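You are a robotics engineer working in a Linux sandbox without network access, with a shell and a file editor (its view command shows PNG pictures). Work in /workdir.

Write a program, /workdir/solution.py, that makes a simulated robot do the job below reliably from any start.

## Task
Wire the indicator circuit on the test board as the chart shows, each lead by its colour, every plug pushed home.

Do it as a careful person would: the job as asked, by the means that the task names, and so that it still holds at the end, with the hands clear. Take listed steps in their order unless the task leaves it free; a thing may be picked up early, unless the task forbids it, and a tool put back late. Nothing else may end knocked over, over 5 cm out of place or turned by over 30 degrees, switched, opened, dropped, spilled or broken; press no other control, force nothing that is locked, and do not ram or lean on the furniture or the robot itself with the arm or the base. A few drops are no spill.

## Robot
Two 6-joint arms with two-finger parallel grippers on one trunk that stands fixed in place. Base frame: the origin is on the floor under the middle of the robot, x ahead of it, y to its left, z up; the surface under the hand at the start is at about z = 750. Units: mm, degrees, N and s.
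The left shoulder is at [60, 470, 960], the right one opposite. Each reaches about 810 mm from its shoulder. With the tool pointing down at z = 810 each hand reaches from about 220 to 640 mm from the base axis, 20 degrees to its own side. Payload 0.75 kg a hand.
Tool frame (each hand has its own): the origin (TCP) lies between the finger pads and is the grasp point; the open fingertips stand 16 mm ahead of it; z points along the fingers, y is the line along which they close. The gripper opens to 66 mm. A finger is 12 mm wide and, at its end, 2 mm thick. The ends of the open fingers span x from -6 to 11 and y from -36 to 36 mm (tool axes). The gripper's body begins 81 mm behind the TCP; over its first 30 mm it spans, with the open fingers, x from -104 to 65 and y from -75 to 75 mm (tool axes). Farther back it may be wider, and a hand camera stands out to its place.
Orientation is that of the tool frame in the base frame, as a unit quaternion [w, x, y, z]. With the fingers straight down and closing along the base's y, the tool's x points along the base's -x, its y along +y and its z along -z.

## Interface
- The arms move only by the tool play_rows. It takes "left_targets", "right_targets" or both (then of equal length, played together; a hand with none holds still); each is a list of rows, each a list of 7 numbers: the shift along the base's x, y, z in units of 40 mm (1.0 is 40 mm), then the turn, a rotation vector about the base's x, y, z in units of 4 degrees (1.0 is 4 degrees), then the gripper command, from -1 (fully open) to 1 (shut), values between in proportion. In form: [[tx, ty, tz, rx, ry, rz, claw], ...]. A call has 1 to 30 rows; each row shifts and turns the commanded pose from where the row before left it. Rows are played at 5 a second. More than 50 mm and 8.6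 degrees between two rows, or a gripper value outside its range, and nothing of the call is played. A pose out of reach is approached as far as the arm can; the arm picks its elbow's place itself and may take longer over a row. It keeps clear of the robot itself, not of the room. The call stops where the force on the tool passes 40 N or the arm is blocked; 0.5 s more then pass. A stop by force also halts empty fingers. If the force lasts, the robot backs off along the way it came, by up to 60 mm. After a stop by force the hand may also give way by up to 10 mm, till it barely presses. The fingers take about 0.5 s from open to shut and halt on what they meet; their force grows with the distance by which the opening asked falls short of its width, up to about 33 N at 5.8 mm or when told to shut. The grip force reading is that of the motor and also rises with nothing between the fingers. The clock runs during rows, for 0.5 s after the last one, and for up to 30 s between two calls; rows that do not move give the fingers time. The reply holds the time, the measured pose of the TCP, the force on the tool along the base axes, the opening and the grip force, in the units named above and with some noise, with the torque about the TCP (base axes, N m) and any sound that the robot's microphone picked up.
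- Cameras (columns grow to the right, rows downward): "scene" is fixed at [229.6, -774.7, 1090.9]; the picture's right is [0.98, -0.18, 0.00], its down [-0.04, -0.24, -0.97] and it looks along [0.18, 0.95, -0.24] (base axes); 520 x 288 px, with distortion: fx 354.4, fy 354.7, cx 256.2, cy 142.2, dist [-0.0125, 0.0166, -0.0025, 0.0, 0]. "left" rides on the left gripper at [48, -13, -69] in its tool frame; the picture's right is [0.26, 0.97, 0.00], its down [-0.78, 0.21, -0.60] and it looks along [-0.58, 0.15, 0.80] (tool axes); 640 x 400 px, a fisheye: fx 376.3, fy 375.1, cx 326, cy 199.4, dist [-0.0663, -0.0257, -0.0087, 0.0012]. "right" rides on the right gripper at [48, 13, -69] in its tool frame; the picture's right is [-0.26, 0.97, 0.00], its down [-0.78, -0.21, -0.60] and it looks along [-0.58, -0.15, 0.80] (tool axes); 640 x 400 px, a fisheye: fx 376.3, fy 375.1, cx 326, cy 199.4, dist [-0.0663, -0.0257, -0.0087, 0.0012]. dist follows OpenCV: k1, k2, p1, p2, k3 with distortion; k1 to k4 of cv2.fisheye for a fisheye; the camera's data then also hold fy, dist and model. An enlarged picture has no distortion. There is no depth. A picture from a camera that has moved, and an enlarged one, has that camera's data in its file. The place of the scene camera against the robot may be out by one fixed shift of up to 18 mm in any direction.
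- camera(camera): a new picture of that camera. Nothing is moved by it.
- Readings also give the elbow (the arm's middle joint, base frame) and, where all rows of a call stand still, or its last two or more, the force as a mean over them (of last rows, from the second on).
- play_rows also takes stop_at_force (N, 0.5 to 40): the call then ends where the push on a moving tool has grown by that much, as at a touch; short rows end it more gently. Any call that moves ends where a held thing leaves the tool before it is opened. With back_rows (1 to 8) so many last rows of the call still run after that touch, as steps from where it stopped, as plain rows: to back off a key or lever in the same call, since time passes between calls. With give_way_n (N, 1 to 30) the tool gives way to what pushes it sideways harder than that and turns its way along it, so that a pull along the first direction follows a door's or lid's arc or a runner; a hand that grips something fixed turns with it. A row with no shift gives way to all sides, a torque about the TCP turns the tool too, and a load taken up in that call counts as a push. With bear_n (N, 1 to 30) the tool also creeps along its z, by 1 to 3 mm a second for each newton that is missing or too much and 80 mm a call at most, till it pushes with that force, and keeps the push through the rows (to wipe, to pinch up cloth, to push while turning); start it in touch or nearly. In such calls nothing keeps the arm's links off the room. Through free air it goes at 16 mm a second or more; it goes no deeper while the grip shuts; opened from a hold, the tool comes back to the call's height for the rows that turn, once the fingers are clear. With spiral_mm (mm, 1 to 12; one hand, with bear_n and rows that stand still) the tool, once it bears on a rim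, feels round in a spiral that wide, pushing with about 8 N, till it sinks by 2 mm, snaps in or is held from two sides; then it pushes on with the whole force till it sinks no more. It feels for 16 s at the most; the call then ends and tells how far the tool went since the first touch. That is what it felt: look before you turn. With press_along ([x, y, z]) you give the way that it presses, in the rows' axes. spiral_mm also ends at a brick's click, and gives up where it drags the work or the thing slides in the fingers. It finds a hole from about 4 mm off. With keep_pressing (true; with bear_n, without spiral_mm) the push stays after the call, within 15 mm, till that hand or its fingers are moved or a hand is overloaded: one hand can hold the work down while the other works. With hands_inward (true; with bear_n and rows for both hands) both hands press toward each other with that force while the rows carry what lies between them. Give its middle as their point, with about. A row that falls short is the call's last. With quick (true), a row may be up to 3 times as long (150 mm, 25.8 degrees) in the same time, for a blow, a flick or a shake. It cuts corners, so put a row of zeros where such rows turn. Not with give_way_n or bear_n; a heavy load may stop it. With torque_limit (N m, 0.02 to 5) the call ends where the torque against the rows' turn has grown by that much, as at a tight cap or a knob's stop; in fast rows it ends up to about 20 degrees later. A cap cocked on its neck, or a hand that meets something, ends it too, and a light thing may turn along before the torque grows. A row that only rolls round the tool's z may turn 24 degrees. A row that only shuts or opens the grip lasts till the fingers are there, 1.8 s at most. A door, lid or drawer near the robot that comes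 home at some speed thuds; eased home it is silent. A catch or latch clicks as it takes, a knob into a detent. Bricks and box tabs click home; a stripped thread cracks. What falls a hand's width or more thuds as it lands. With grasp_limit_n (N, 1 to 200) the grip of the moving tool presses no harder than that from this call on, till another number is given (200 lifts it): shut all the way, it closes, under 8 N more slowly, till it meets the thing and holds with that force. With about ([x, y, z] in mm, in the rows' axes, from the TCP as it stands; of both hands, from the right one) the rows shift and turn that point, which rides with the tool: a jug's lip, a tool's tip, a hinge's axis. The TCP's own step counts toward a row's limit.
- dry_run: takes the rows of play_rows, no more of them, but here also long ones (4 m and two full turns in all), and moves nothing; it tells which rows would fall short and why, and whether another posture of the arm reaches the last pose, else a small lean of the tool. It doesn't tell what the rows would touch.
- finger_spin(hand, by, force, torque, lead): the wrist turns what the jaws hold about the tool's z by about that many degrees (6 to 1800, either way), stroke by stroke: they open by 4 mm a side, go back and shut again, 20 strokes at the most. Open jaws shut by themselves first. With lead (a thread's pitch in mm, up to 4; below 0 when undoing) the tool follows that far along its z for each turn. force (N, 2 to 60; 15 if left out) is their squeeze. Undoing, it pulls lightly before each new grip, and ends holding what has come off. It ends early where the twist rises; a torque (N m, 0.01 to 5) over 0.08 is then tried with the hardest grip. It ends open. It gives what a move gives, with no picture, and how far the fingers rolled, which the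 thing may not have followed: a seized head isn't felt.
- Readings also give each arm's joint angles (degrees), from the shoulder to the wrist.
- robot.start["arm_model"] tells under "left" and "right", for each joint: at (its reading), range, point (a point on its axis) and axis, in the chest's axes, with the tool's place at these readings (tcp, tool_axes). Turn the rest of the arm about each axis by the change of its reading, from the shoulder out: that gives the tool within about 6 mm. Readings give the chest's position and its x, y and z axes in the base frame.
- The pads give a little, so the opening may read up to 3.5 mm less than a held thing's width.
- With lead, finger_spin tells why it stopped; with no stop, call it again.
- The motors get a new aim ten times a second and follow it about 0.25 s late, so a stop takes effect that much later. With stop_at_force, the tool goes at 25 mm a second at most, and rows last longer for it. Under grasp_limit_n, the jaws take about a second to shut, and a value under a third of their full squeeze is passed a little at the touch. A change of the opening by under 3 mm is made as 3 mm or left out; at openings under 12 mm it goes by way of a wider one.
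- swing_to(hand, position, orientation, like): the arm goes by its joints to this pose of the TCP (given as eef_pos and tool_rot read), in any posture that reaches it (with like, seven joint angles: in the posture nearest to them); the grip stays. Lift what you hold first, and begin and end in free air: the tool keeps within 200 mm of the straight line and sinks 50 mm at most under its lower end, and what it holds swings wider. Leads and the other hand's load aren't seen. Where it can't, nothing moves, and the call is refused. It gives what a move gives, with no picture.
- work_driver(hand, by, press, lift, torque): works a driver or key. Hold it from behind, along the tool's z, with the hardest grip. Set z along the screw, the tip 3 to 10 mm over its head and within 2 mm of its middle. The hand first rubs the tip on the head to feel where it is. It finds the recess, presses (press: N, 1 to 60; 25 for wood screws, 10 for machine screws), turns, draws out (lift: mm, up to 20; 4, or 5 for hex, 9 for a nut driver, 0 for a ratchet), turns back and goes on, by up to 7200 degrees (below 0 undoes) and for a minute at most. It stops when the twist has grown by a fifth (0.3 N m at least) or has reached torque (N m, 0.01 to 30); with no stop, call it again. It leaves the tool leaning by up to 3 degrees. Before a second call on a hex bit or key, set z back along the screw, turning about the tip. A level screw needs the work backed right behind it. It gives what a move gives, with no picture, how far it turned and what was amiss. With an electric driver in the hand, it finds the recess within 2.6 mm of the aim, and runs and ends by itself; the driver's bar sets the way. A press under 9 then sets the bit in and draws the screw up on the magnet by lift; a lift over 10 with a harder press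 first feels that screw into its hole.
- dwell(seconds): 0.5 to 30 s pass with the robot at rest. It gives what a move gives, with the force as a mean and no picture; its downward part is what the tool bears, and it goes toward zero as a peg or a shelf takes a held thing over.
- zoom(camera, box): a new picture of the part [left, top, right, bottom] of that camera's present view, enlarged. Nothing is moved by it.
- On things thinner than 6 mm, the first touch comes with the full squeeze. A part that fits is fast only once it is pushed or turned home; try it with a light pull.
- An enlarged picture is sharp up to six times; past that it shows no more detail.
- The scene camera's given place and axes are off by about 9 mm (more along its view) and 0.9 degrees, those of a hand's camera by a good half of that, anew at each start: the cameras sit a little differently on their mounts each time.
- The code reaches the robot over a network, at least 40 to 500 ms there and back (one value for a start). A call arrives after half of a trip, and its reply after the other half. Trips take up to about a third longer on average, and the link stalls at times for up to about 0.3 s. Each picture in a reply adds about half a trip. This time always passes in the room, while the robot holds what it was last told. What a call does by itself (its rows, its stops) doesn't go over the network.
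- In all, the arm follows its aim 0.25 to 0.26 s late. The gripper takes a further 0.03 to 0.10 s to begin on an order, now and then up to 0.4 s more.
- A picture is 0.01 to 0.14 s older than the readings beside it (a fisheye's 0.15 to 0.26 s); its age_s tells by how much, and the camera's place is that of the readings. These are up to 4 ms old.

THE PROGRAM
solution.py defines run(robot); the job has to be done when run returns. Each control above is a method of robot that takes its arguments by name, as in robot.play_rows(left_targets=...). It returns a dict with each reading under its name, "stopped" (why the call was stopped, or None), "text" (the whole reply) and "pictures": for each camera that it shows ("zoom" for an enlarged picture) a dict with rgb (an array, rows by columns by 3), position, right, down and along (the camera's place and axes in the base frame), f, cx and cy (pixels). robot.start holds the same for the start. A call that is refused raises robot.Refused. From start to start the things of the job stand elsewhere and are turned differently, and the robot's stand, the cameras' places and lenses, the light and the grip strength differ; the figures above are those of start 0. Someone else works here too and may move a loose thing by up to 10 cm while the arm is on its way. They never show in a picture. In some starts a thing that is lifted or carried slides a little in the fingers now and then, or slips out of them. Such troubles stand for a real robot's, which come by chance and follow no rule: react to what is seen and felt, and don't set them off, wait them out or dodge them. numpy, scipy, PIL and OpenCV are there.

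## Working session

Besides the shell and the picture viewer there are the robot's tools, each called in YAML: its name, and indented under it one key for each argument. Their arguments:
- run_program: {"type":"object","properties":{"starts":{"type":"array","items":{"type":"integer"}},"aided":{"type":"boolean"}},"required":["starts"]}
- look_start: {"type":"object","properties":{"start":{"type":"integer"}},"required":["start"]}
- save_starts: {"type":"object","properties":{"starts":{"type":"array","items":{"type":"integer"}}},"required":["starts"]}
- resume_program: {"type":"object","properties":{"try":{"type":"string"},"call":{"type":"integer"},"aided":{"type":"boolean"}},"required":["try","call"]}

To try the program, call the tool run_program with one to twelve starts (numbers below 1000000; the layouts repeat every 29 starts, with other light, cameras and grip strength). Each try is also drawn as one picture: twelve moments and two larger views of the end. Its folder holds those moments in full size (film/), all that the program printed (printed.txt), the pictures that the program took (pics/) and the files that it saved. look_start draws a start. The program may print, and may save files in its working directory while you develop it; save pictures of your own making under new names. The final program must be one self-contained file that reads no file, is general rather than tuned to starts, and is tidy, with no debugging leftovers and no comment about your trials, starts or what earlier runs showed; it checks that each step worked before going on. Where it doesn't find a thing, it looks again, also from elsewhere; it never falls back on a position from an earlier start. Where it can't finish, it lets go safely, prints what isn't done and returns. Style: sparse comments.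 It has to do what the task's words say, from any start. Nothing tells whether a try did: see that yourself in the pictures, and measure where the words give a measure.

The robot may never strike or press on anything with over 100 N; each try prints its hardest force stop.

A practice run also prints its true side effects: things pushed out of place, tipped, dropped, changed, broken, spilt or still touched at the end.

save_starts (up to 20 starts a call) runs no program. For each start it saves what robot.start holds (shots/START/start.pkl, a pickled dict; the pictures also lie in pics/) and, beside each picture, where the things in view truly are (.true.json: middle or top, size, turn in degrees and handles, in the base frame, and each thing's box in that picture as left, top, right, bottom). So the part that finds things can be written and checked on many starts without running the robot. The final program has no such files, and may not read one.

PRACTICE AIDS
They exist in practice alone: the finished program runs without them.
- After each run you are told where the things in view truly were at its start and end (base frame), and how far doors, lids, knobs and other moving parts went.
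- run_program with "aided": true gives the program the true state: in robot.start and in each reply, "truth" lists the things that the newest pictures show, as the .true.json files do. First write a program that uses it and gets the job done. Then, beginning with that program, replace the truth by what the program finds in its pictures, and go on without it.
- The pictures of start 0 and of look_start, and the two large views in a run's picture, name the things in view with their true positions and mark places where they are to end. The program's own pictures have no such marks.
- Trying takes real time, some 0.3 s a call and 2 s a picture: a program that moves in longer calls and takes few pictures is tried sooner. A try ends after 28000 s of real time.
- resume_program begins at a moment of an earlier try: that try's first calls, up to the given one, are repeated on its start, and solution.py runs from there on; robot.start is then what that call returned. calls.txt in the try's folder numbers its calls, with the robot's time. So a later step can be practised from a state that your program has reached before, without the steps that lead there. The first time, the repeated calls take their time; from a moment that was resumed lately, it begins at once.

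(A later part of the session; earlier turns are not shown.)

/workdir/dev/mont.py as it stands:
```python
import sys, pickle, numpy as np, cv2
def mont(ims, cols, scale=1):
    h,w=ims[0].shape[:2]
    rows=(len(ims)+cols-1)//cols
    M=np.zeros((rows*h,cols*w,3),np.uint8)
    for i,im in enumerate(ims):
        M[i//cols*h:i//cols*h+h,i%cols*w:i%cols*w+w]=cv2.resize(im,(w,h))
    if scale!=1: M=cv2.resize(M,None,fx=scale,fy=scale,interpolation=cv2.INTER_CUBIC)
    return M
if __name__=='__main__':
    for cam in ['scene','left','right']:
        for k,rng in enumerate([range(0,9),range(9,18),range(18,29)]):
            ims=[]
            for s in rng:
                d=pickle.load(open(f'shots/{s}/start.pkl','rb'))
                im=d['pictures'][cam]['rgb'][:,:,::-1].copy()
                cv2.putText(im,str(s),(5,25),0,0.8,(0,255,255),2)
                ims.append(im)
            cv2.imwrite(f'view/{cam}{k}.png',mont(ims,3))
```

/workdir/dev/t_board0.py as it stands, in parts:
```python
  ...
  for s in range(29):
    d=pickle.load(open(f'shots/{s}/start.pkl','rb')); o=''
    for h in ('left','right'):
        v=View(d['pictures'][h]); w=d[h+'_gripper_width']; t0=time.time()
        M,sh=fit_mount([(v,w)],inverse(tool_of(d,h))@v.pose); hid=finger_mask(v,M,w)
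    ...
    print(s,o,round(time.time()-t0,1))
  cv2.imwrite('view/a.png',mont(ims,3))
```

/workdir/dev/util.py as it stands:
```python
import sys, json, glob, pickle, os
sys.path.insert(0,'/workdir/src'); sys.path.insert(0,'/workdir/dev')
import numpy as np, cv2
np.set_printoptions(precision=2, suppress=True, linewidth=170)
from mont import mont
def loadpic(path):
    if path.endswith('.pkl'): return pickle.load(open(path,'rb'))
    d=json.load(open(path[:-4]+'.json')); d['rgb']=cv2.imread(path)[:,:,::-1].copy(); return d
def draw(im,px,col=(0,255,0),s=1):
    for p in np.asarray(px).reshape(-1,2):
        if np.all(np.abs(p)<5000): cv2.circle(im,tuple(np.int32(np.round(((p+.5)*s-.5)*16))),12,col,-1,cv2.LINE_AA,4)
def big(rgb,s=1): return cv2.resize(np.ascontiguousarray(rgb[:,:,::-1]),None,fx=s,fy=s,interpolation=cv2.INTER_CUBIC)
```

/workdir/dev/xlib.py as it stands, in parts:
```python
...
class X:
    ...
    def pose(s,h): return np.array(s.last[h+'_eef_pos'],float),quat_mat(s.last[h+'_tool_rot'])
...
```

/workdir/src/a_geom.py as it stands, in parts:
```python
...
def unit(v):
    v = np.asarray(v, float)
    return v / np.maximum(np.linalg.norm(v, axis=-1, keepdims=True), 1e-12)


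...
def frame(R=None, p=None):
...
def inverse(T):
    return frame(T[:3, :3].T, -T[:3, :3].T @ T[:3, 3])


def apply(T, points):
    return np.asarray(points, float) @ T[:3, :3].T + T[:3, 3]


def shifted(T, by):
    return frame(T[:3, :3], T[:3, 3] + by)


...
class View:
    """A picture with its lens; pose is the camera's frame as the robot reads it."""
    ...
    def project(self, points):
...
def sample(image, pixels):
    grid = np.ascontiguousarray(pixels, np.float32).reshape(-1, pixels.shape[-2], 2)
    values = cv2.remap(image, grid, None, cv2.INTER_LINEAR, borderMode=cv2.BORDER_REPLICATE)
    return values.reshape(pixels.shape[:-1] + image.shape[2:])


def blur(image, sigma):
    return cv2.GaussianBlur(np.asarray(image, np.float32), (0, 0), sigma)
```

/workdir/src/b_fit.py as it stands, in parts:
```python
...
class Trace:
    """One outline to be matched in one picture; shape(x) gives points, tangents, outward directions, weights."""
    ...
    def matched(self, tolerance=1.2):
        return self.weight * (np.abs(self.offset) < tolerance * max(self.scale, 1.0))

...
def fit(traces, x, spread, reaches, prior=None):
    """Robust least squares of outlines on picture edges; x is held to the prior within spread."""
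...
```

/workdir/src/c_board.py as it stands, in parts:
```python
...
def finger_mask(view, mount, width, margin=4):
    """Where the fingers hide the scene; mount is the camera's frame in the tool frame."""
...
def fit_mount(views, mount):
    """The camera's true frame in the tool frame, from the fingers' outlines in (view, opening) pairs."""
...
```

```bash
cd /workdir; cat > src/d_plug.py <<'E'
from c_board import *

# ---------------------------------------------------------------- the plugs

COLOURS = ("red", "yellow", "green", "blue")
# Along the plug's axis from the middle of its barrel, the pin ahead.
RADIUS, FACE, TIP, TAIL = 6.0, 13.0, 27.0, -23.0


def balanced(view):
    """The picture with its colour cast taken out."""
    rgb = blur(view.rgb, 0.7)
    few = rgb[::4, ::4].reshape(-1, 3)
    top = few.max(1)
    pale = few[(few.min(1) > 0.6 * top) & (top > 0.5 * np.percentile(top, 95)) & (top < 250)]
    if len(pale) < 100:
        return rgb
    cast = np.median(pale / pale.mean(1, keepdims=True), 0)
    return rgb / cast.astype(np.float32)


def tint(rgb, colour):
    """How strongly each pixel shows a lead's colour, in grey levels."""
    r, g, b = np.moveaxis(rgb, -1, 0)
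    if colour == "red":
        value = r - np.maximum(g, b) - 1.5 * np.maximum(g - b, 0)
    elif colour == "yellow":
        value = np.minimum(r, g) - b - np.abs(r - g)
    elif colour == "green":
        value = g - 0.5 * (np.maximum(r, b) + r) - 2 * np.maximum(b - 0.85 * g, 0)
    else:
        value = b - 0.5 * (np.maximum(r, g) + r) - 2 * np.maximum(g - 0.8 * b, 0)
    return np.maximum(value, 0).astype(np.float32)


def colour_mask(rgb, colour):
    value = tint(rgb, colour)
    return ((value > 0.2 * rgb.max(2)) & (value > 12)).astype(np.uint8)


def plug_basis(centre, axis):
    across = -centre + (centre @ axis) * axis
    distance = np.linalg.norm(across)
    toward = across / distance
    return toward, np.cross(axis, toward), distance


def flanks(centre, axis, along, radius):
    toward, aside, distance = plug_basis(centre, axis)
    along, side = np.tile(along, 2)[:, None], np.repeat([1.0, -1.0], len(along))[:, None]
    radius = np.tile(radius * np.ones(len(along) // 2), 2)[:, None]
    cos = np.minimum(radius / distance, 0.99)
    normal = cos * toward + side * np.sqrt(1 - cos ** 2) * aside
    return centre + along * axis + radius * normal, np.tile(axis, (len(side), 1)), normal


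def rim(centre, axis, along, across):
    toward, aside, distance = plug_basis(centre, axis)
    end = np.sign(along)
    face_seen = -(centre + along * axis) @ axis * end > 0
    u = np.concatenate([across, -across])[:, None]
    normal = u * aside + (-1 if face_seen else 1) * np.sqrt(1 - u ** 2) * toward
    return centre + along * axis + RADIUS * normal, np.cross(axis, normal), np.tile(end * axis, (len(u), 1))


def body_shape(centre, axis):
    """The coloured part's outline: barrel, its two ends and the tail."""
    parts = [flanks(centre, axis, np.linspace(-11.5, 12, 12), RADIUS),
             rim(centre, axis, FACE, np.linspace(0.45, 0.88, 5)),
             rim(centre, axis, -FACE, np.linspace(0.74, 0.86, 3)),
             flanks(centre, axis, np.linspace(-17, -22, 4), np.linspace(3.7, 3.25, 4))]
    points, tangents, outward = (np.concatenate(part) for part in zip(*parts))
    return points, tangents, outward, np.ones(len(points))


def pin_shape(centre, axis):
    aside = plug_basis(centre, axis)[1]
    end = (centre + TIP * axis + np.array([[-0.3], [0.0], [0.3]]) * aside, np.tile(aside, (3, 1)), np.tile(axis, (3, 1)))
    points, tangents, outward = (np.concatenate(part) for part in
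                                 zip(flanks(centre, axis, np.linspace(15, 24.5, 8), 2.0), end))
    return points, tangents, outward, np.ones(len(points))


class Plug:
    def __init__(self, centre, axis, quality=0.0):
        self.centre, self.axis, self.quality = np.asarray(centre, float), unit(axis), quality

    def at(self, along):
        return self.centre + along * self.axis

    def moved(self, T):
        return Plug(apply(T, self.centre), T[:3, :3] @ self.axis, self.quality)

    def varied(self, basis, x):
        """Shifted by x[:3] and tipped by x[3:5] degrees toward the last two axes of a basis."""
        return Plug(self.centre + basis @ x[:3], self.axis + basis[:, 1:] @ np.radians(x[3:5]))


def plug_traces(view, rgb, colour, plug_of, hidden=None, pin=True):
    value = tint(rgb, colour)
    guess = plug_of(np.zeros(5))
    core = view.project(guess.centre + np.linspace(-12, 12, 25)[:, None] * guess.axis)
    level = max(np.percentile(sample(value, core[None]), 70), 12.0)
    scale = float(np.clip(view.focal[0] / np.linalg.norm(guess.centre) / 3.0, 1.0, 4.0))

    def body(x):
        plug = plug_of(x)
        return body_shape(plug.centre, plug.axis)

    def metal(x):
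        plug = plug_of(x)
        return pin_shape(plug.centre, plug.axis)

    traces = [Trace(view, value, body, 0.2 * level, scale=scale, hidden=hidden)]
    if pin:
        grey = np.log(rgb.mean(2) + 20)
        traces.append(Trace(view, grey, metal, 0.15, signed=False, scale=scale, hidden=hidden))
    return traces


def fit_plug(view, rgb, colour, guess, up, spread, reaches, hidden=None, pin=True):
    """Refines a plug in the camera's frame; spread is along, aside, up, then turned aside and upward."""
    aside = unit(np.cross(up, guess.axis))
    basis = np.stack([guess.axis, aside, np.cross(guess.axis, aside)], 1)
    traces = plug_traces(view, rgb, colour, lambda x: guess.varied(basis, x), hidden, pin)
    x, _ = fit(traces[:1], np.zeros(5), spread, reaches)
    if pin:
        x, _ = fit(traces, x, spread, [1.5, 1.2], prior=np.zeros(5))
    plug = guess.varied(basis, x)
    body = traces[0]
    plug.quality = float(body.matched(1.0).sum() / max(body.seen.sum(), 0.7 * len(body.seen)))
    return plug, traces


def find_plugs(view, pose, colour, hidden, rgb=None):
    """The plugs of one colour in a picture taken from pose, in the base frame, surest first."""
    rgb = balanced(view) if rgb is None else rgb
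    mask = cv2.morphologyEx(colour_mask(rgb, colour), cv2.MORPH_CLOSE, np.ones((3, 3), np.uint8))
    depth = cv2.distanceTransform(mask, cv2.DIST_L2, 5)
    up = pose[2, :3]

    def on_table(px):
        rays = view.rays(px)
        return rays * np.clip((TABLE + RADIUS - pose[2, 3]) / np.minimum(rays @ up, -0.05), 60, 900)[..., None]

    found = []
    peaks = np.argwhere((depth >= cv2.dilate(depth, np.ones((7, 7)))) & (depth > 2.5))[:, ::-1]
    done = np.zeros(mask.shape, bool)
    for u, v in sorted(peaks.tolist(), key=lambda p: -depth[p[1], p[0]])[:400]:
        point = on_table(np.array([u, v], float))
        expected = RADIUS * view.focal[0] / np.linalg.norm(point)
        if done[v, u] or not 0.55 * expected < depth[v, u] < 2.2 * expected:
            continue
        labels = cv2.connectedComponents((depth > 0.72 * depth[v, u]).astype(np.uint8))[1]
        blob = labels == labels[v, u]
        done |= blob
        spots = on_table(np.argwhere(blob)[:, ::-1].astype(float))
        if len(spots) < 5:
            continue
        middle = spots.mean(0)
        axis = np.linalg.svd(spots - middle, full_matrices=False)[2][0]
        tries = []
        for nearer in {1.0, min(1.0, round(1.1 * expected / depth[v, u], 1))}:
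            for way in (1, -1):
                guess = Plug(middle * nearer + way * axis, way * axis)
                plug, _ = fit_plug(view, rgb, colour, guess, up, [8, 8, 12, 25, 12], [6, 4, 2.5, 2], hidden, pin=False)
                ends = sample(mask, view.project(plug.centre + np.array([[-17, -20, -22], [19, 22, 25]])[..., None] * plug.axis))
                plug.quality *= 0.7 + 0.3 * (ends[0].mean() - ends[1].mean())
                tries.append(plug)
        best = max(tries, key=lambda p: p.quality).moved(pose)
        if best.quality > 0.45 and all(np.linalg.norm(best.centre - other.centre) > 10 for other in found):
            found.append(best)
    return sorted(found, key=lambda p: -p.quality)
E
cat >> dev/util.py <<'E'
def tool_of(st,h):
    from a_geom import frame, Rotation
    q=st[h+'_tool_rot']; return frame(Rotation.from_quat([*q[1:],q[0]]).as_matrix(),st[h+'_eef_pos'])
def true_plugs(things):
    if isinstance(things,dict): things=things['things']
    return [(t['name'].split()[0],np.array(t['centre'],float),t['tilt']) for t in things if 'plug' in t['name']]
E
cat > dev/t_plug0.py <<'E'
from util import *; from d_plug import *
import time
ims=[]; Q=[]; miss=0; fp=0
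for s in range(29):
    d=pickle.load(open(f'shots/{s}/start.pkl','rb'))
    for h in ('left','right'):
        v=View(d['pictures'][h]); w=d[h+'_gripper_width']
        M,sh=fit_mount([(v,w)],inverse(tool_of(d,h))@v.pose); hid=finger_mask(v,M,w); pose=shifted(tool_of(d,h)@M,[0,0,-12])
        things=[t for t in json.load(open(f'shots/{s}/pics/000_{h}.true.json'))['things'] if 'plug' in t['name'] and 'box' in t]
        rgb=balanced(v); im=big(v.rgb); bad=False
        for c in COLOURS:
            F=find_plugs(v,pose,c,hid,rgb); used=set()
            for p in F:
                q=p.moved(inverse(pose)); px=v.project(q.centre); draw(im,v.project(body_shape(q.centre,q.axis)[0]))
                m=[i for i,t in enumerate(things) if t['name'].startswith(c) and t['box'][0]-5<px[0]<t['box'][2]+5 and t['box'][1]-5<px[1]<t['box'][3]+5]
                if m:
                    used.add(m[0]); tc=things[m[0]]['centre']; Q.append(p.quality)
                    if np.sign(p.axis[1])!=np.sign(tc[1]-np.mean([t['centre'][1] for t in things if t['name'].startswith(c)])+1e-3*tc[1]): print(s,h,c,'way?',p.centre,p.axis,round(p.quality,2))
                else: print(s,h,c,'false',p.centre,round(p.quality,2)); bad=True
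            for i,t in enumerate(things):
                l,u,r,b=t['box']
                if t['name'].startswith(c) and i not in used and l>3 and u>3 and r<636 and b<396 and hid[u:b,l:r].max()==0: print(s,h,c,'missed',t['box']); bad=True
        if bad: cv2.putText(im,f'{s}{h}',(5,390),0,.7,(0,255,255),2); ims.append(im)
print(len(Q),np.percentile(Q,[0,10,50,90]))
if ims: cv2.imwrite('view/a.png',mont(ims[:6],3))
E
time python3 dev/t_plug0.py
```

```text
0 left red false [ 968.61 -137.67  759.75] 0.7
0 left red false [925.46 176.21 760.19] 0.6
0 left red false [1025.21 -145.59  762.72] 0.5
0 left red false [727.61 -76.91 753.86] 0.49
0 left green false [996.87 -50.28 751.19] 0.64
0 left green false [1008.5   114.57  751.03] 0.61
0 left green false [908.33 -37.64 760.61] 0.55
0 left green false [898.73  -0.09 755.74] 0.5
0 left green false [1047.76  121.4   758.5 ] 0.5
0 left green false [898.26 -19.46 755.14] 0.5
0 left green false [900.3   43.47 755.99] 0.5
0 left blue false [825.37  29.3  752.26] 0.57
0 left blue false [ 797.91 -109.01  758.57] 0.48
0 left blue false [1019.94   19.06  747.95] 0.45
0 right red false [925.4   -0.31 782.6 ] 0.65
0 right red false [984.61  18.22 752.85] 0.61
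0 right yellow false [923.91 -68.35 784.66] 0.62
0 right yellow false [ 974.18 -155.35  758.46] 0.58
0 right yellow false [ 904.27 -158.09  755.8 ] 0.55
0 right blue false [ 935.94 -227.82  755.94] 0.55
1 left red false [770.76 176.05 757.26] 0.46
1 left green false [1005.93   57.71  742.01] 0.54
1 left green false [984.57 103.78 784.99] 0.5
1 left blue false [874.98  22.23 749.33] 0.62
1 right red false [1051.74  107.68  783.46] 0.63
1 right yellow false [826.96 -18.04 854.95] 0.62
1 right yellow false [814.92 -20.   852.91] 0.57
1 right yellow false [1039.39  -78.33  759.67] 0.49
1 right blue false [ 883.11 -153.96  787.1 ] 0.58
2 left red false [909.47 -68.43 756.26] 0.63
2 left red false [618.72  39.7  928.12] 0.52
2 left yellow false [625.87   0.12 929.29] 0.57
2 left yellow false [ 933.4  -147.45  752.15] 0.5
2 left blue false [913.47  92.81 750.08] 0.54
2 left blue false [601.56 127.29 928.21] 0.46
2 right red false [786.64  65.45 750.65] 0.62
2 right red false [1025.95   95.75  759.53] 0.52
2 right yellow false [960.18 -39.01 783.03] 0.52
2 right green false [1103.84  219.91  778.01] 0.46
2 right blue false [ 905.68 -124.68  743.05] 0.54
3 left red false [785.15 -21.27 755.83] 0.67
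3 left red false [963.36 -64.66 755.67] 0.61
3 left red false [963.62 -61.14 837.87] 0.6
3 left red false [904.34 241.39 760.99] 0.52
3 left yellow false [1034.33 -141.19  812.13] 0.56
3 left yellow false [1021.02 -145.42  785.8 ] 0.54
3 left green false [1062.29   23.79  800.48] 0.53
3 left green false [846.42  38.5  830.99] 0.52
3 left green false [1044.32   19.05  780.17] 0.48
3 left green false [1021.07  188.63  767.65] 0.48
3 left blue false [900.29  93.   751.63] 0.61
3 left blue false [1058.73   91.04  791.23] 0.46
3 right red false [1039.19   97.6   765.58] 0.57
3 right red false [770.84  44.14 752.78] 0.57
3 right yellow false [859.4  -43.23 803.79] 0.55
3 right yellow false [978.37 -89.92 760.37] 0.54
4 left red false [1083.7  -191.29  774.46] 0.64
4 left blue false [970.22 -52.31 748.82] 0.64
4 left blue false [866.27  22.12 819.05] 0.58
4 right red false [756.5  -24.95 761.05] 0.64
4 right red false [982.76  25.99 754.37] 0.63
4 right red false [1025.67   39.76  760.69] 0.54
4 right red false [782.32 -22.27 759.77] 0.52
4 right yellow false [997.67 -42.12 750.1 ] 0.64
4 right yellow false [1002.95 -137.67  748.93] 0.6
4 right blue false [ 833.13 -201.36  759.88] 0.8
4 right blue false [1021.93 -210.19  751.16] 0.55
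4 right blue false [ 905.25 -206.89  754.97] 0.52
4 right blue false [ 880.74 -206.35  755.78] 0.45
5 left red false [963.07 143.45 761.98] 0.54
5 left green false [876.95 -60.93 826.23] 0.64
5 left green false [1092.64 -121.01  802.89] 0.52
5 left green false [1087.15   64.7   765.7 ] 0.48
5 left blue false [932.98 -13.29 759.8 ] 0.55
5 right red false [996.03 -20.53 809.21] 0.62
5 right red false [808.17 -18.61 751.67] 0.49
5 right red false [819.2  -50.7  754.32] 0.49
5 right red way? [433.42 102.98 788.17] [-0.08 -1.   -0.04] 0.48
5 right yellow false [1073.3  -130.27  746.19] 0.63
5 right yellow false [1086.46 -197.13  757.91] 0.53
5 right yellow false [1062.37  -90.63  762.68] 0.5
5 right yellow false [1088.03  -88.81  764.97] 0.48
5 right green false [992.39  73.79 807.7 ] 0.65
5 right green false [689.2  -10.45 943.87] 0.59
5 right green false [942.54  60.83 790.91] 0.54
5 right blue false [1002.05 -267.87  754.49] 0.62
5 right blue false [ 930.09 -117.4   747.54] 0.58
6 left red false [906.7  188.54 757.21] 0.6
6 left green false [902.4  119.44 821.97] 0.58
6 left green false [1050.72   25.79  747.51] 0.58
6 left green false [920.86 -32.37 829.88] 0.57
6 left blue false [1107.7    21.79  752.33] 0.67
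6 left blue false [908.52   0.09 748.75] 0.55
6 right red false [807.74 -34.24 752.95] 0.6
6 right red false [1057.06   22.34  762.49] 0.58
6 right yellow false [ 826.76 -163.75  843.99] 0.62
6 right yellow false [1076.75  -56.82  759.24] 0.55
6 right yellow false [ 908.93 -116.2   808.71] 0.55
6 right blue false [ 910.72 -177.    743.85] 0.63
6 right blue false [ 846.11 -233.55  785.77] 0.56
6 right blue false [ 907.23 -156.67  745.36] 0.55
7 left red false [833.02 105.23 756.41] 0.51
7 left red way? [505.72 213.34 754.55] [-0.56 -0.83  0.  ] 0.47
7 left green false [1073.99 -183.65  765.44] 0.76
7 left blue false [1025.21  -84.28  808.13] 0.95
7 left blue false [967.15 -70.32 759.88] 0.57
7 left blue false [938.76 -89.83 745.98] 0.55
7 right red false [1018.78  -37.63  770.12] 0.7
7 right red false [803.66 -69.74 755.68] 0.59
7 right yellow false [ 881.68 -196.94  842.71] 0.64
7 right yellow false [ 877.18 -119.65  843.19] 0.63
7 right green false [970.5   45.29 751.37] 0.57
7 right green false [724.08 -31.38 939.86] 0.52
7 right blue false [ 879.97 -259.95  755.68] 0.68
7 right blue false [1008.47 -273.69  772.13] 0.61
8 left red false [429.04 -25.64 758.56] 0.5
8 left red false [897.47 123.75 753.81] 0.5
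8 left green false [1000.17 -119.31  810.09] 0.7
8 left green false [1088.34 -107.82  768.48] 0.52
8 left blue false [987.16 -48.79 760.27] 0.58
8 left blue false [961.46 -73.24 747.22] 0.55
8 right yellow false [ 840.26 -102.32  828.31] 0.53
8 right yellow false [772.12 -50.91 860.3 ] 0.49
8 right blue false [ 952.73 -153.4   800.35] 0.57
9 left red false [911.41 100.73 755.2 ] 0.5
9 left green false [ 950.67 -138.34  783.9 ] 0.53
9 left green false [997.32  28.71 753.8 ] 0.51
9 right red false [965.13  22.1  757.52] 0.69
9 right red false [741.32 -20.73 754.13] 0.69
9 right yellow false [ 963.45 -140.5   750.02] 0.7
9 right yellow false [ 897.18 -143.88  788.81] 0.67
9 right yellow false [969.44 -47.05 752.39] 0.66
9 right yellow false [891.79 -58.29 757.9 ] 0.61
9 right yellow false [ 636.68 -108.48  945.96] 0.52
9 right blue false [ 923.51 -207.26  758.99] 0.58
10 left red false [ 885.05 -118.16  753.76] 0.7
10 left red false [ 807.73 -102.26  752.02] 0.7
10 left red false [ 957.86 -134.34  756.22] 0.66
10 left red false [ 920.48 -125.26  759.03] 0.66
10 left red false [931.57 177.69 760.9 ] 0.58
10 left red false [760.56 -85.92 756.67] 0.56
10 left red false [786.28 -97.1  756.6 ] 0.53
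10 left red false [1030.09 -141.2   794.48] 0.52
10 left green false [935.2  113.19 795.75] 0.61
10 left green false [936.57 -37.36 801.48] 0.61
10 left green false [885.96 -31.5  793.86] 0.6
10 left green false [932.73  82.1  754.61] 0.6
10 left green false [938.33   5.53 755.4 ] 0.56
10 left green false [934.27  54.24 755.25] 0.55
10 left green false [1050.61  124.07  770.25] 0.53
10 left blue false [853.25  26.68 752.9 ] 0.72
10 right red false [960.69  24.45 799.55] 0.67
10 right red false [775.79  -6.38 752.1 ] 0.52
10 right yellow false [1052.36  -35.65  760.71] 0.63
10 right yellow false [1042.12 -140.61  766.95] 0.6
10 right blue false [ 956.72 -210.23  758.69] 0.55
11 left red false [946.13 207.78 755.87] 0.64
11 left green false [905.08  57.54 755.57] 0.56
11 left green false [1024.48  137.7   747.63] 0.55
11 left green false [648.36  55.15 936.57] 0.52
11 left green false [907.64  73.33 755.28] 0.52
11 left green false [911.08 105.86 755.37] 0.51
11 left green false [983.8  -25.87 760.02] 0.5
11 left green false [661.85 145.   936.29] 0.5
11 left green false [838.29   8.28 794.45] 0.48
11 left blue false [817.8   58.18 750.69] 0.65
11 left blue false [817.15  67.98 759.65] 0.57
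11 left blue false [1030.05   37.95  744.22] 0.51
11 right red false [995.4   39.95 757.7 ] 0.57
11 right yellow false [904.99 -81.14 773.18] 0.55
11 right yellow false [ 825.59 -125.28  814.93] 0.47
11 right yellow false [993.51 -38.13 762.93] 0.46
11 right green false [992.7  131.63 803.66] 0.6
11 right blue false [1099.86  234.3   805.82] 0.46
12 left red false [963.96 126.94 758.99] 0.57
12 left green false [953.69  43.71 817.67] 0.82
12 left green false [841.64 -71.78 849.33] 0.58
12 left blue false [1044.62  -60.04  799.8 ] 0.84
12 left blue false [900.58 -29.5  789.76] 0.57
12 left blue false [929.48 -85.02 748.78] 0.52
12 right red false [841.66   5.2  750.91] 0.55
12 right red false [1091.71   75.98  771.72] 0.47
12 right yellow false [959.22 -83.89 811.35] 0.53
12 right yellow false [805.53 -75.78 872.12] 0.51
12 right blue false [ 944.3  -128.05  747.84] 0.58
12 right blue false [ 873.01 -200.64  782.37] 0.54
12 right blue false [941.06 -95.66 750.98] 0.48
13 left red false [ 919.34 -112.47  757.71] 0.64
13 left red false [944.03 192.33 768.37] 0.63
13 left red false [1029.73 -131.68  778.32] 0.54
13 left red false [814.7  -93.64 756.71] 0.52
13 left red false [778.39 -83.02 755.05] 0.49
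13 left red false [1045.17 -127.64  795.49] 0.46
13 left yellow false [ 935.97 -175.    813.48] 0.54
13 left yellow false [1012.55 -199.41  780.02] 0.54
13 left yellow false [659.    -3.81 757.21] 0.47
13 left green false [953.48  78.29 755.5 ] 0.6
13 left green false [974.03 -31.38 758.97] 0.52
13 left green false [1032.25  134.95  763.88] 0.51
13 left green false [1057.49  -31.27  787.61] 0.5
13 left blue false [863.1   36.82 755.41] 0.61
13 left blue false [1060.19   43.15  783.58] 0.48
13 left blue false [1050.58   37.19  770.24] 0.47
13 right red false [1030.2    34.63  790.55] 0.64
13 right red false [804.28  -4.94 756.37] 0.59
13 right red false [814.06  -3.56 754.21] 0.53
13 right red false [1054.31   34.72  815.84] 0.5
13 right yellow false [1043.23 -134.93  765.24] 0.74
13 right yellow false [1051.66  -36.07  789.61] 0.5
13 right green false [925.39 103.14 796.57] 0.71
13 right blue false [ 987.88 -202.79  759.9 ] 0.64
13 right blue false [ 942.34 -199.42  755.46] 0.58
14 left red false [1032.62  -51.45  770.79] 0.69
14 left red false [925.33 284.81 759.08] 0.6
14 left red false [1078.91  -54.68  784.48] 0.56
14 left red false [1074.8   309.98  754.29] 0.51
14 left red false [767.6    8.95 760.86] 0.47
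14 left yellow false [1033.59 -126.88  773.42] 0.58
14 left green false [966.12 220.54 793.39] 0.64
14 left green false [975.01  57.65 794.86] 0.64
14 left green false [954.82  99.14 755.09] 0.58
14 left green false [948.84 195.76 755.03] 0.49
14 left green false [952.07 144.26 755.28] 0.45
14 left blue false [863.38 127.88 752.82] 0.62
14 right red false [1061.77  139.18  767.03] 0.55
14 right red false [808.1   77.21 751.02] 0.53
14 right yellow false [1054.67  -49.25  756.66] 0.52
14 right yellow false [1058.82   12.61  747.4 ] 0.52
14 right blue false [ 873.02 -121.22  784.71] 0.61
14 right blue false [905.12 -27.97 748.64] 0.48
15 left red false [1034.27 -175.27  776.56] 0.66
15 left red false [767.55 -81.09 758.86] 0.53
15 left red false [910.4  175.19 754.04] 0.52
15 left red false [1077.08 -182.64  792.76] 0.46
15 left green false [1066.23  -82.9   768.17] 0.59
15 left green false [971.42 105.32 789.98] 0.51
15 left blue false [895.24  23.29 758.83] 0.52
15 right yellow false [ 945.72 -121.1   748.98] 0.7
15 right yellow false [940.58 -31.9  758.38] 0.6
15 right blue false [ 895.32 -187.38  755.68] 0.66
15 right blue false [ 918.54 -188.15  758.57] 0.63
16 left red way? [361.11 246.81 750.1 ] [-0.03 -1.    0.04] 0.46
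16 left green false [936.88 -63.68 825.16] 0.82
16 left green false [1101.78  -85.9   757.89] 0.54
16 left blue false [895.23   5.46 779.69] 0.63
16 left blue false [949.33 -46.45 748.19] 0.59
16 right red false [1051.46    2.96  780.  ] 0.63
16 right red false [802.4  -40.98 755.12] 0.51
16 right yellow false [906.36 -88.99 841.14] 0.58
16 right yellow false [ 825.18 -170.6   868.57] 0.57
16 right green false [1051.4   104.7   778.56] 0.64
16 right blue false [ 907.23 -131.57  740.41] 0.48
17 left red false [866.61 115.98 754.61] 0.62
17 left green false [960.88 -42.87 778.09] 0.59
17 left blue false [1100.66  -62.7   753.35] 0.58
17 right red false [ 707.69 -141.05  757.96] 0.58
17 right red false [ 608.09 -154.81  949.73] 0.52
17 right red false [ 701.65 -116.79  758.33] 0.5
17 right red false [706.91 -61.64 753.19] 0.48
17 right red false [ 946.32 -140.82  749.39] 0.47
17 right red false [704.91 -80.74 753.2 ] 0.45
17 right yellow false [ 902.02 -292.83  750.1 ] 0.69
17 right yellow false [ 670.27 -248.94  909.69] 0.58
17 right green false [689.6  -97.94 909.9 ] 0.55
17 right green false [863.14 -61.52 756.5 ] 0.55
17 right green false [906.37 -57.36 749.79] 0.55
17 right green false [858.79  -7.06 754.48] 0.51
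17 right blue false [924.52   8.78 759.41] 0.67
17 right blue false [ 898.02 -357.91  751.48] 0.65
17 right blue false [694.78 -56.75 913.71] 0.58
17 right blue false [ 749.78 -243.2   754.47] 0.45
17 right blue false [772.03 -66.43 758.09] 0.45
18 left red false [1048.39 -140.42  758.69] 0.56
18 left red false [750.18 148.72 759.09] 0.5
18 left red false [806.98 159.48 761.58] 0.5
18 left red false [713.63  98.79 753.84] 0.48
18 left red false [716.97 136.73 760.87] 0.47
18 left red false [732.42 -89.85 757.05] 0.47
18 left yellow false [588.78   3.51 796.11] 0.69
18 left yellow false [1012.71 -293.84  781.22] 0.62
18 left yellow false [1034.86 -208.47  767.83] 0.52
18 left green false [894.25 108.18 754.64] 0.59
18 left green false [945.77 -40.07 752.41] 0.57
18 left green false [644.45 -11.   934.01] 0.56
18 left blue false [809.67 -84.34 752.51] 0.5
18 right red missed [312, 27, 363, 44]
18 right yellow false [1117.05  -58.94  758.15] 0.61
18 right yellow false [1049.08 -181.52  788.89] 0.56
18 right yellow false [995.42 -81.61 758.42] 0.54
18 right blue false [ 871.58 -249.01  754.95] 0.55
19 left red false [940.93 177.24 764.27] 0.66
19 left red false [1018.06 -150.12  756.57] 0.61
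19 left red false [ 957.85 -130.83  833.36] 0.58
19 left red false [1041.8  -147.5   798.63] 0.5
19 left red false [781.03 154.   755.09] 0.45
19 left red false [781.15 -92.85 759.94] 0.45
19 left yellow false [1007.67 -216.38  781.41] 0.55
19 left green false [952.16 -43.3  791.98] 0.58
19 left green false [906.1  -36.56 796.37] 0.56
19 left green false [1058.54  -51.85  791.  ] 0.54
19 left green false [973.18 -46.79 825.96] 0.52
19 left green false [982.2  113.36 767.47] 0.51
19 left blue false [906.57  24.5  759.25] 0.7
19 left blue false [859.06  17.91 755.03] 0.64
19 left blue false [1063.55   22.25  786.04] 0.58
19 right red false [1042.35  -19.3   767.56] 0.63
19 right red false [777.79 -56.89 758.64] 0.52
19 right yellow false [ 897.67 -105.81  831.45] 0.6
19 right yellow false [1050.73 -196.58  763.93] 0.58
19 right green false [989.82  64.83 820.54] 0.5
19 right green false [747.39  -9.52 912.83] 0.46
19 right blue false [ 955.58 -261.81  760.73] 0.54
20 left green false [855.11 -53.81 847.64] 0.65
20 left green false [1086.33  -62.25  753.62] 0.51
20 left blue false [930.82 -40.1  747.34] 0.52
20 right red false [1064.74   20.61  782.95] 0.62
20 right yellow false [1041.95 -103.58  742.36] 0.56
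20 right yellow false [ 893.55 -158.74  817.43] 0.55
20 right yellow false [1022.42  -62.46  763.02] 0.52
20 right green false [1059.17  124.75  781.64] 0.61
20 right green false [1082.85  124.35  805.15] 0.5
20 right blue false [ 940.33 -231.47  752.84] 0.61
20 right blue false [893.77 -95.5  748.79] 0.6
21 left red false [1027.53 -185.42  791.07] 0.58
21 left red false [1053.26 -185.84  814.8 ] 0.54
21 left red false [790.39 123.16 755.11] 0.54
21 left red false [926.38 148.39 756.77] 0.48
21 left red false [ 802.9  -125.48  752.28] 0.45
21 left green false [953.07  82.35 791.61] 0.58
21 left green false [1072.97  -87.54  805.69] 0.53
21 left green false [864.83 -57.67 827.84] 0.52
21 left green false [1042.48   86.26  765.83] 0.51
21 left green false [1057.03  -90.88  791.12] 0.45
21 left blue false [919.85  -3.84 758.57] 0.64
21 left blue false [1072.96  -16.69  789.2 ] 0.5
21 right red false [1005.55   32.69  771.66] 0.69
21 right red false [787.93 -14.01 754.18] 0.58
21 right red false [1044.21   35.76  784.03] 0.56
21 right red false [780.36 -16.18 760.75] 0.56
21 right red false [362.49  92.01 762.12] 0.51
21 right yellow false [ 871.02 -140.01  840.78] 0.64
21 right yellow false [861.45 -63.46 844.68] 0.61
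21 right yellow missed [296, 4, 338, 20]
21 right blue false [ 868.2  -199.26  753.72] 0.83
21 right blue false [ 992.96 -205.39  761.45] 0.64
21 right blue false [852.17 -37.65 753.97] 0.45
22 left red false [1089.   -347.54  791.35] 0.54
22 left green false [ 928.46 -185.66  820.34] 0.61
22 left green false [808.79 -15.21 838.51] 0.52
22 left green false [861.19 -19.27 817.45] 0.5
22 left blue false [ 877.49 -103.92  851.02] 0.65
22 left blue false [ 850.17 -154.89  748.73] 0.48
22 right red way? [ 407.87 -151.94  755.68] [ 0.12  0.99 -0.01] 0.54
22 right red false [450.59 -15.91 760.24] 0.49
22 right yellow false [ 919.47 -211.53  754.11] 0.53
23 left red false [858.61  67.79 745.05] 0.46
23 left blue false [946.01 -16.38 789.22] 0.6
23 left blue false [996.13 -63.29 748.03] 0.54
23 right yellow false [ 861.78 -136.29  752.8 ] 0.62
23 right yellow false [873.4  -59.54 759.74] 0.53
24 left red false [936.57  42.33 759.86] 0.67
24 left green false [ 849.36 -150.2   791.2 ] 0.72
24 left green false [ 983.17 -189.05  763.49] 0.66
24 left green false [940.31 -23.37 791.51] 0.6
24 left green false [915.64 -58.06 755.16] 0.54
24 left green false [913.09 -96.96 755.58] 0.53
24 left green false [1033.43 -195.06  770.74] 0.5
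24 left blue false [835.91 -97.4  751.02] 0.58
24 left blue false [1028.69 -126.62  754.88] 0.54
24 left blue false [ 810.99 -194.48  757.48] 0.49
24 right red false [1008.69  -52.51  769.23] 0.64
24 right yellow false [1022.22 -222.92  749.57] 0.63
24 right yellow false [1011.14 -125.84  760.99] 0.6
24 right blue false [ 965.42 -297.14  755.56] 0.64
24 right blue false [ 979.91 -297.63  753.79] 0.61
25 left red false [1020.98 -161.29  764.1 ] 0.69
25 left green false [924.9  115.72 790.93] 0.63
25 left green false [1033.21  -60.84  754.54] 0.58
25 left blue false [906.39  28.23 817.45] 0.51
25 right red false [1013.64   34.95  757.81] 0.63
25 right red false [745.63 -38.77 752.71] 0.52
25 right yellow false [ 905.1  -155.86  813.82] 0.67
25 right yellow false [896.83 -68.84 813.3 ] 0.59
25 right blue false [ 825.48 -221.7   759.73] 0.54
26 left red false [1079.67 -199.23  776.13] 0.58
26 left green false [915.93   5.38 811.73] 0.53
26 left blue false [939.51  -1.5  761.46] 0.63
26 left blue false [918.24 -70.35 750.4 ] 0.52
26 right red false [ 975.69 -121.5   756.18] 0.7
26 right red false [ 756.33 -139.06  760.49] 0.66
26 right yellow false [ 993.78 -282.25  749.07] 0.64
26 right yellow false [ 908.81 -189.34  797.  ] 0.64
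26 right yellow false [1034.02 -192.64  754.63] 0.54
26 right blue false [ 985.57 -350.55  757.65] 0.67
26 right blue false [925.96  15.69 809.7 ] 0.65
26 right blue false [ 827.39 -322.57  753.84] 0.62
26 right blue false [698.18 -53.11 930.06] 0.6
26 right blue false [825.74  -5.43 760.39] 0.56
26 right blue false [1019.81 -358.52  766.56] 0.48
27 left red false [956.37 -59.99 751.53] 0.69
27 left red false [635.25  46.95 956.53] 0.65
27 left red false [895.28 256.91 757.44] 0.64
27 left red way? [456.92 225.29 756.05] [ 0.1  -0.99 -0.02] 0.54
27 left red false [632.02 221.77 956.19] 0.48
27 left red false [724.08 138.89 754.59] 0.46
27 left green false [883.1   47.06 755.32] 0.62
27 left green false [881.62 191.63 759.13] 0.62
27 left green false [632.59 182.12 956.71] 0.5
27 left green false [634.29  96.59 956.76] 0.48
27 left blue false [809.41 112.12 753.48] 0.55
27 left blue false [793.22  99.57 754.08] 0.47
27 right red false [742.6   24.16 750.91] 0.71
27 right red false [1022.1    40.29  758.45] 0.64
27 right yellow false [917.34 -37.32 757.88] 0.52
27 right yellow false [ 976.36 -132.77  758.46] 0.52
27 right green false [1053.82  145.57  753.92] 0.64
27 right green false [884.47 104.98 787.37] 0.53
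28 left red false [748.67 104.05 755.2 ] 0.52
28 left green false [ 928.42 -101.94  823.28] 0.63
28 left blue false [1087.56  -59.8   755.12] 0.46
28 left blue false [857.   -61.88 748.65] 0.45
28 right red false [1056.46  -14.65  770.48] 0.61
28 right red false [778.   -68.9  753.88] 0.48
28 right yellow false [1089.72  -91.3   758.16] 0.59
28 right yellow false [1053.27 -204.41  756.84] 0.47
28 right green false [1047.98   90.39  772.47] 0.52
28 right green false [1093.07  101.02  781.09] 0.52
28 right green false [978.16  68.41 757.83] 0.51
28 right blue false [ 958.99 -279.1   756.83] 0.6
312 [0.46 0.56 0.9  1.  ]
real	1m32.072s
user	1m20.830s
sys	0m1.841s
```

```bash
cd /workdir && ls -la . src dev runs
```

```text
.:
total 48
drwxr-xr-x  9 agent agent 4096 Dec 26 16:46 .
drwxr-xr-x 22 root  root  4096 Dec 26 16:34 ..
drwxr-xr-x  2 agent agent 4096 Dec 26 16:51 dev
drwxr-xr-x  2 agent agent 4096 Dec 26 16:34 pics
drwxr-xr-x  8 agent agent 4096 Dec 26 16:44 runs
drwxr-xr-x 31 agent agent 4096 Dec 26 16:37 shots
-rw-r--r--  1 agent agent 4279 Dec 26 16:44 solution.py
drwxr-xr-x  2 agent agent 4096 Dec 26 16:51 src
drwxr-xr-x  3 agent agent 4096 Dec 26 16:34 start0
drwxr-xr-x  2 agent agent 4096 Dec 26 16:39 view

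dev:
total 72
drwxr-xr-x 2 agent agent 4096 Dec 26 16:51 .
drwxr-xr-x 9 agent agent 4096 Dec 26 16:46 ..
-rw-r--r-- 1 agent agent 2544 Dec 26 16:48 T0.pkl
-rw-r--r-- 1 agent agent 2167 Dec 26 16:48 calib_board.py
-rw-r--r-- 1 agent agent 1544 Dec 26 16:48 calib_finger.py
-rw-r--r-- 1 agent agent 2182 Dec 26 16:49 calib_finger2.py
-rw-r--r-- 1 agent agent  959 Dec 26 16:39 e1.py
-rw-r--r-- 1 agent agent  618 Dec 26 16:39 e2.py
-rw-r--r-- 1 agent agent 1106 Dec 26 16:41 e3.py
-rw-r--r-- 1 agent agent  772 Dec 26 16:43 e4.py
-rw-r--r-- 1 agent agent  778 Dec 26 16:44 e5.py
-rw-r--r-- 1 agent agent  587 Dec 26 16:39 m.py
-rw-r--r-- 1 agent agent  837 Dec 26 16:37 mont.py
-rw-r--r-- 1 agent agent 2422 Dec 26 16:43 quad.py
-rw-r--r-- 1 agent agent 1221 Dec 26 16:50 t_board0.py
-rw-r--r-- 1 agent agent 1721 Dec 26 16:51 t_plug0.py
-rw-r--r-- 1 agent agent 1060 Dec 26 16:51 util.py
-rw-r--r-- 1 agent agent 3501 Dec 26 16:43 xlib.py

runs:
total 32
drwxr-xr-x 8 agent agent 4096 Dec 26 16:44 .
drwxr-xr-x 9 agent agent 4096 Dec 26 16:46 ..
drwxr-xr-x 3 agent agent 4096 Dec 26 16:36 002_start1
drwxr-xr-x 4 agent agent 4096 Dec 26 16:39 004_start0
drwxr-xr-x 4 agent agent 4096 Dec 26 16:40 005_start0
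drwxr-xr-x 4 agent agent 4096 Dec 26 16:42 006_start0
drwxr-xr-x 4 agent agent 4096 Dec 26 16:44 007_start0
drwxr-xr-x 4 agent agent 4096 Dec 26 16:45 008_start0

src:
total 40
drwxr-xr-x 2 agent agent 4096 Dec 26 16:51 .
drwxr-xr-x 9 agent agent 4096 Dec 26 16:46 ..
-rw-r--r-- 1 agent agent 4342 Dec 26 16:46 a_geom.py
-rw-r--r-- 1 agent agent 4425 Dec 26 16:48 b_fit.py
-rw-r--r-- 1 agent agent 7723 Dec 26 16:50 c_board.py
-rw-r--r-- 1 agent agent 7648 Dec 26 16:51 d_plug.py
```

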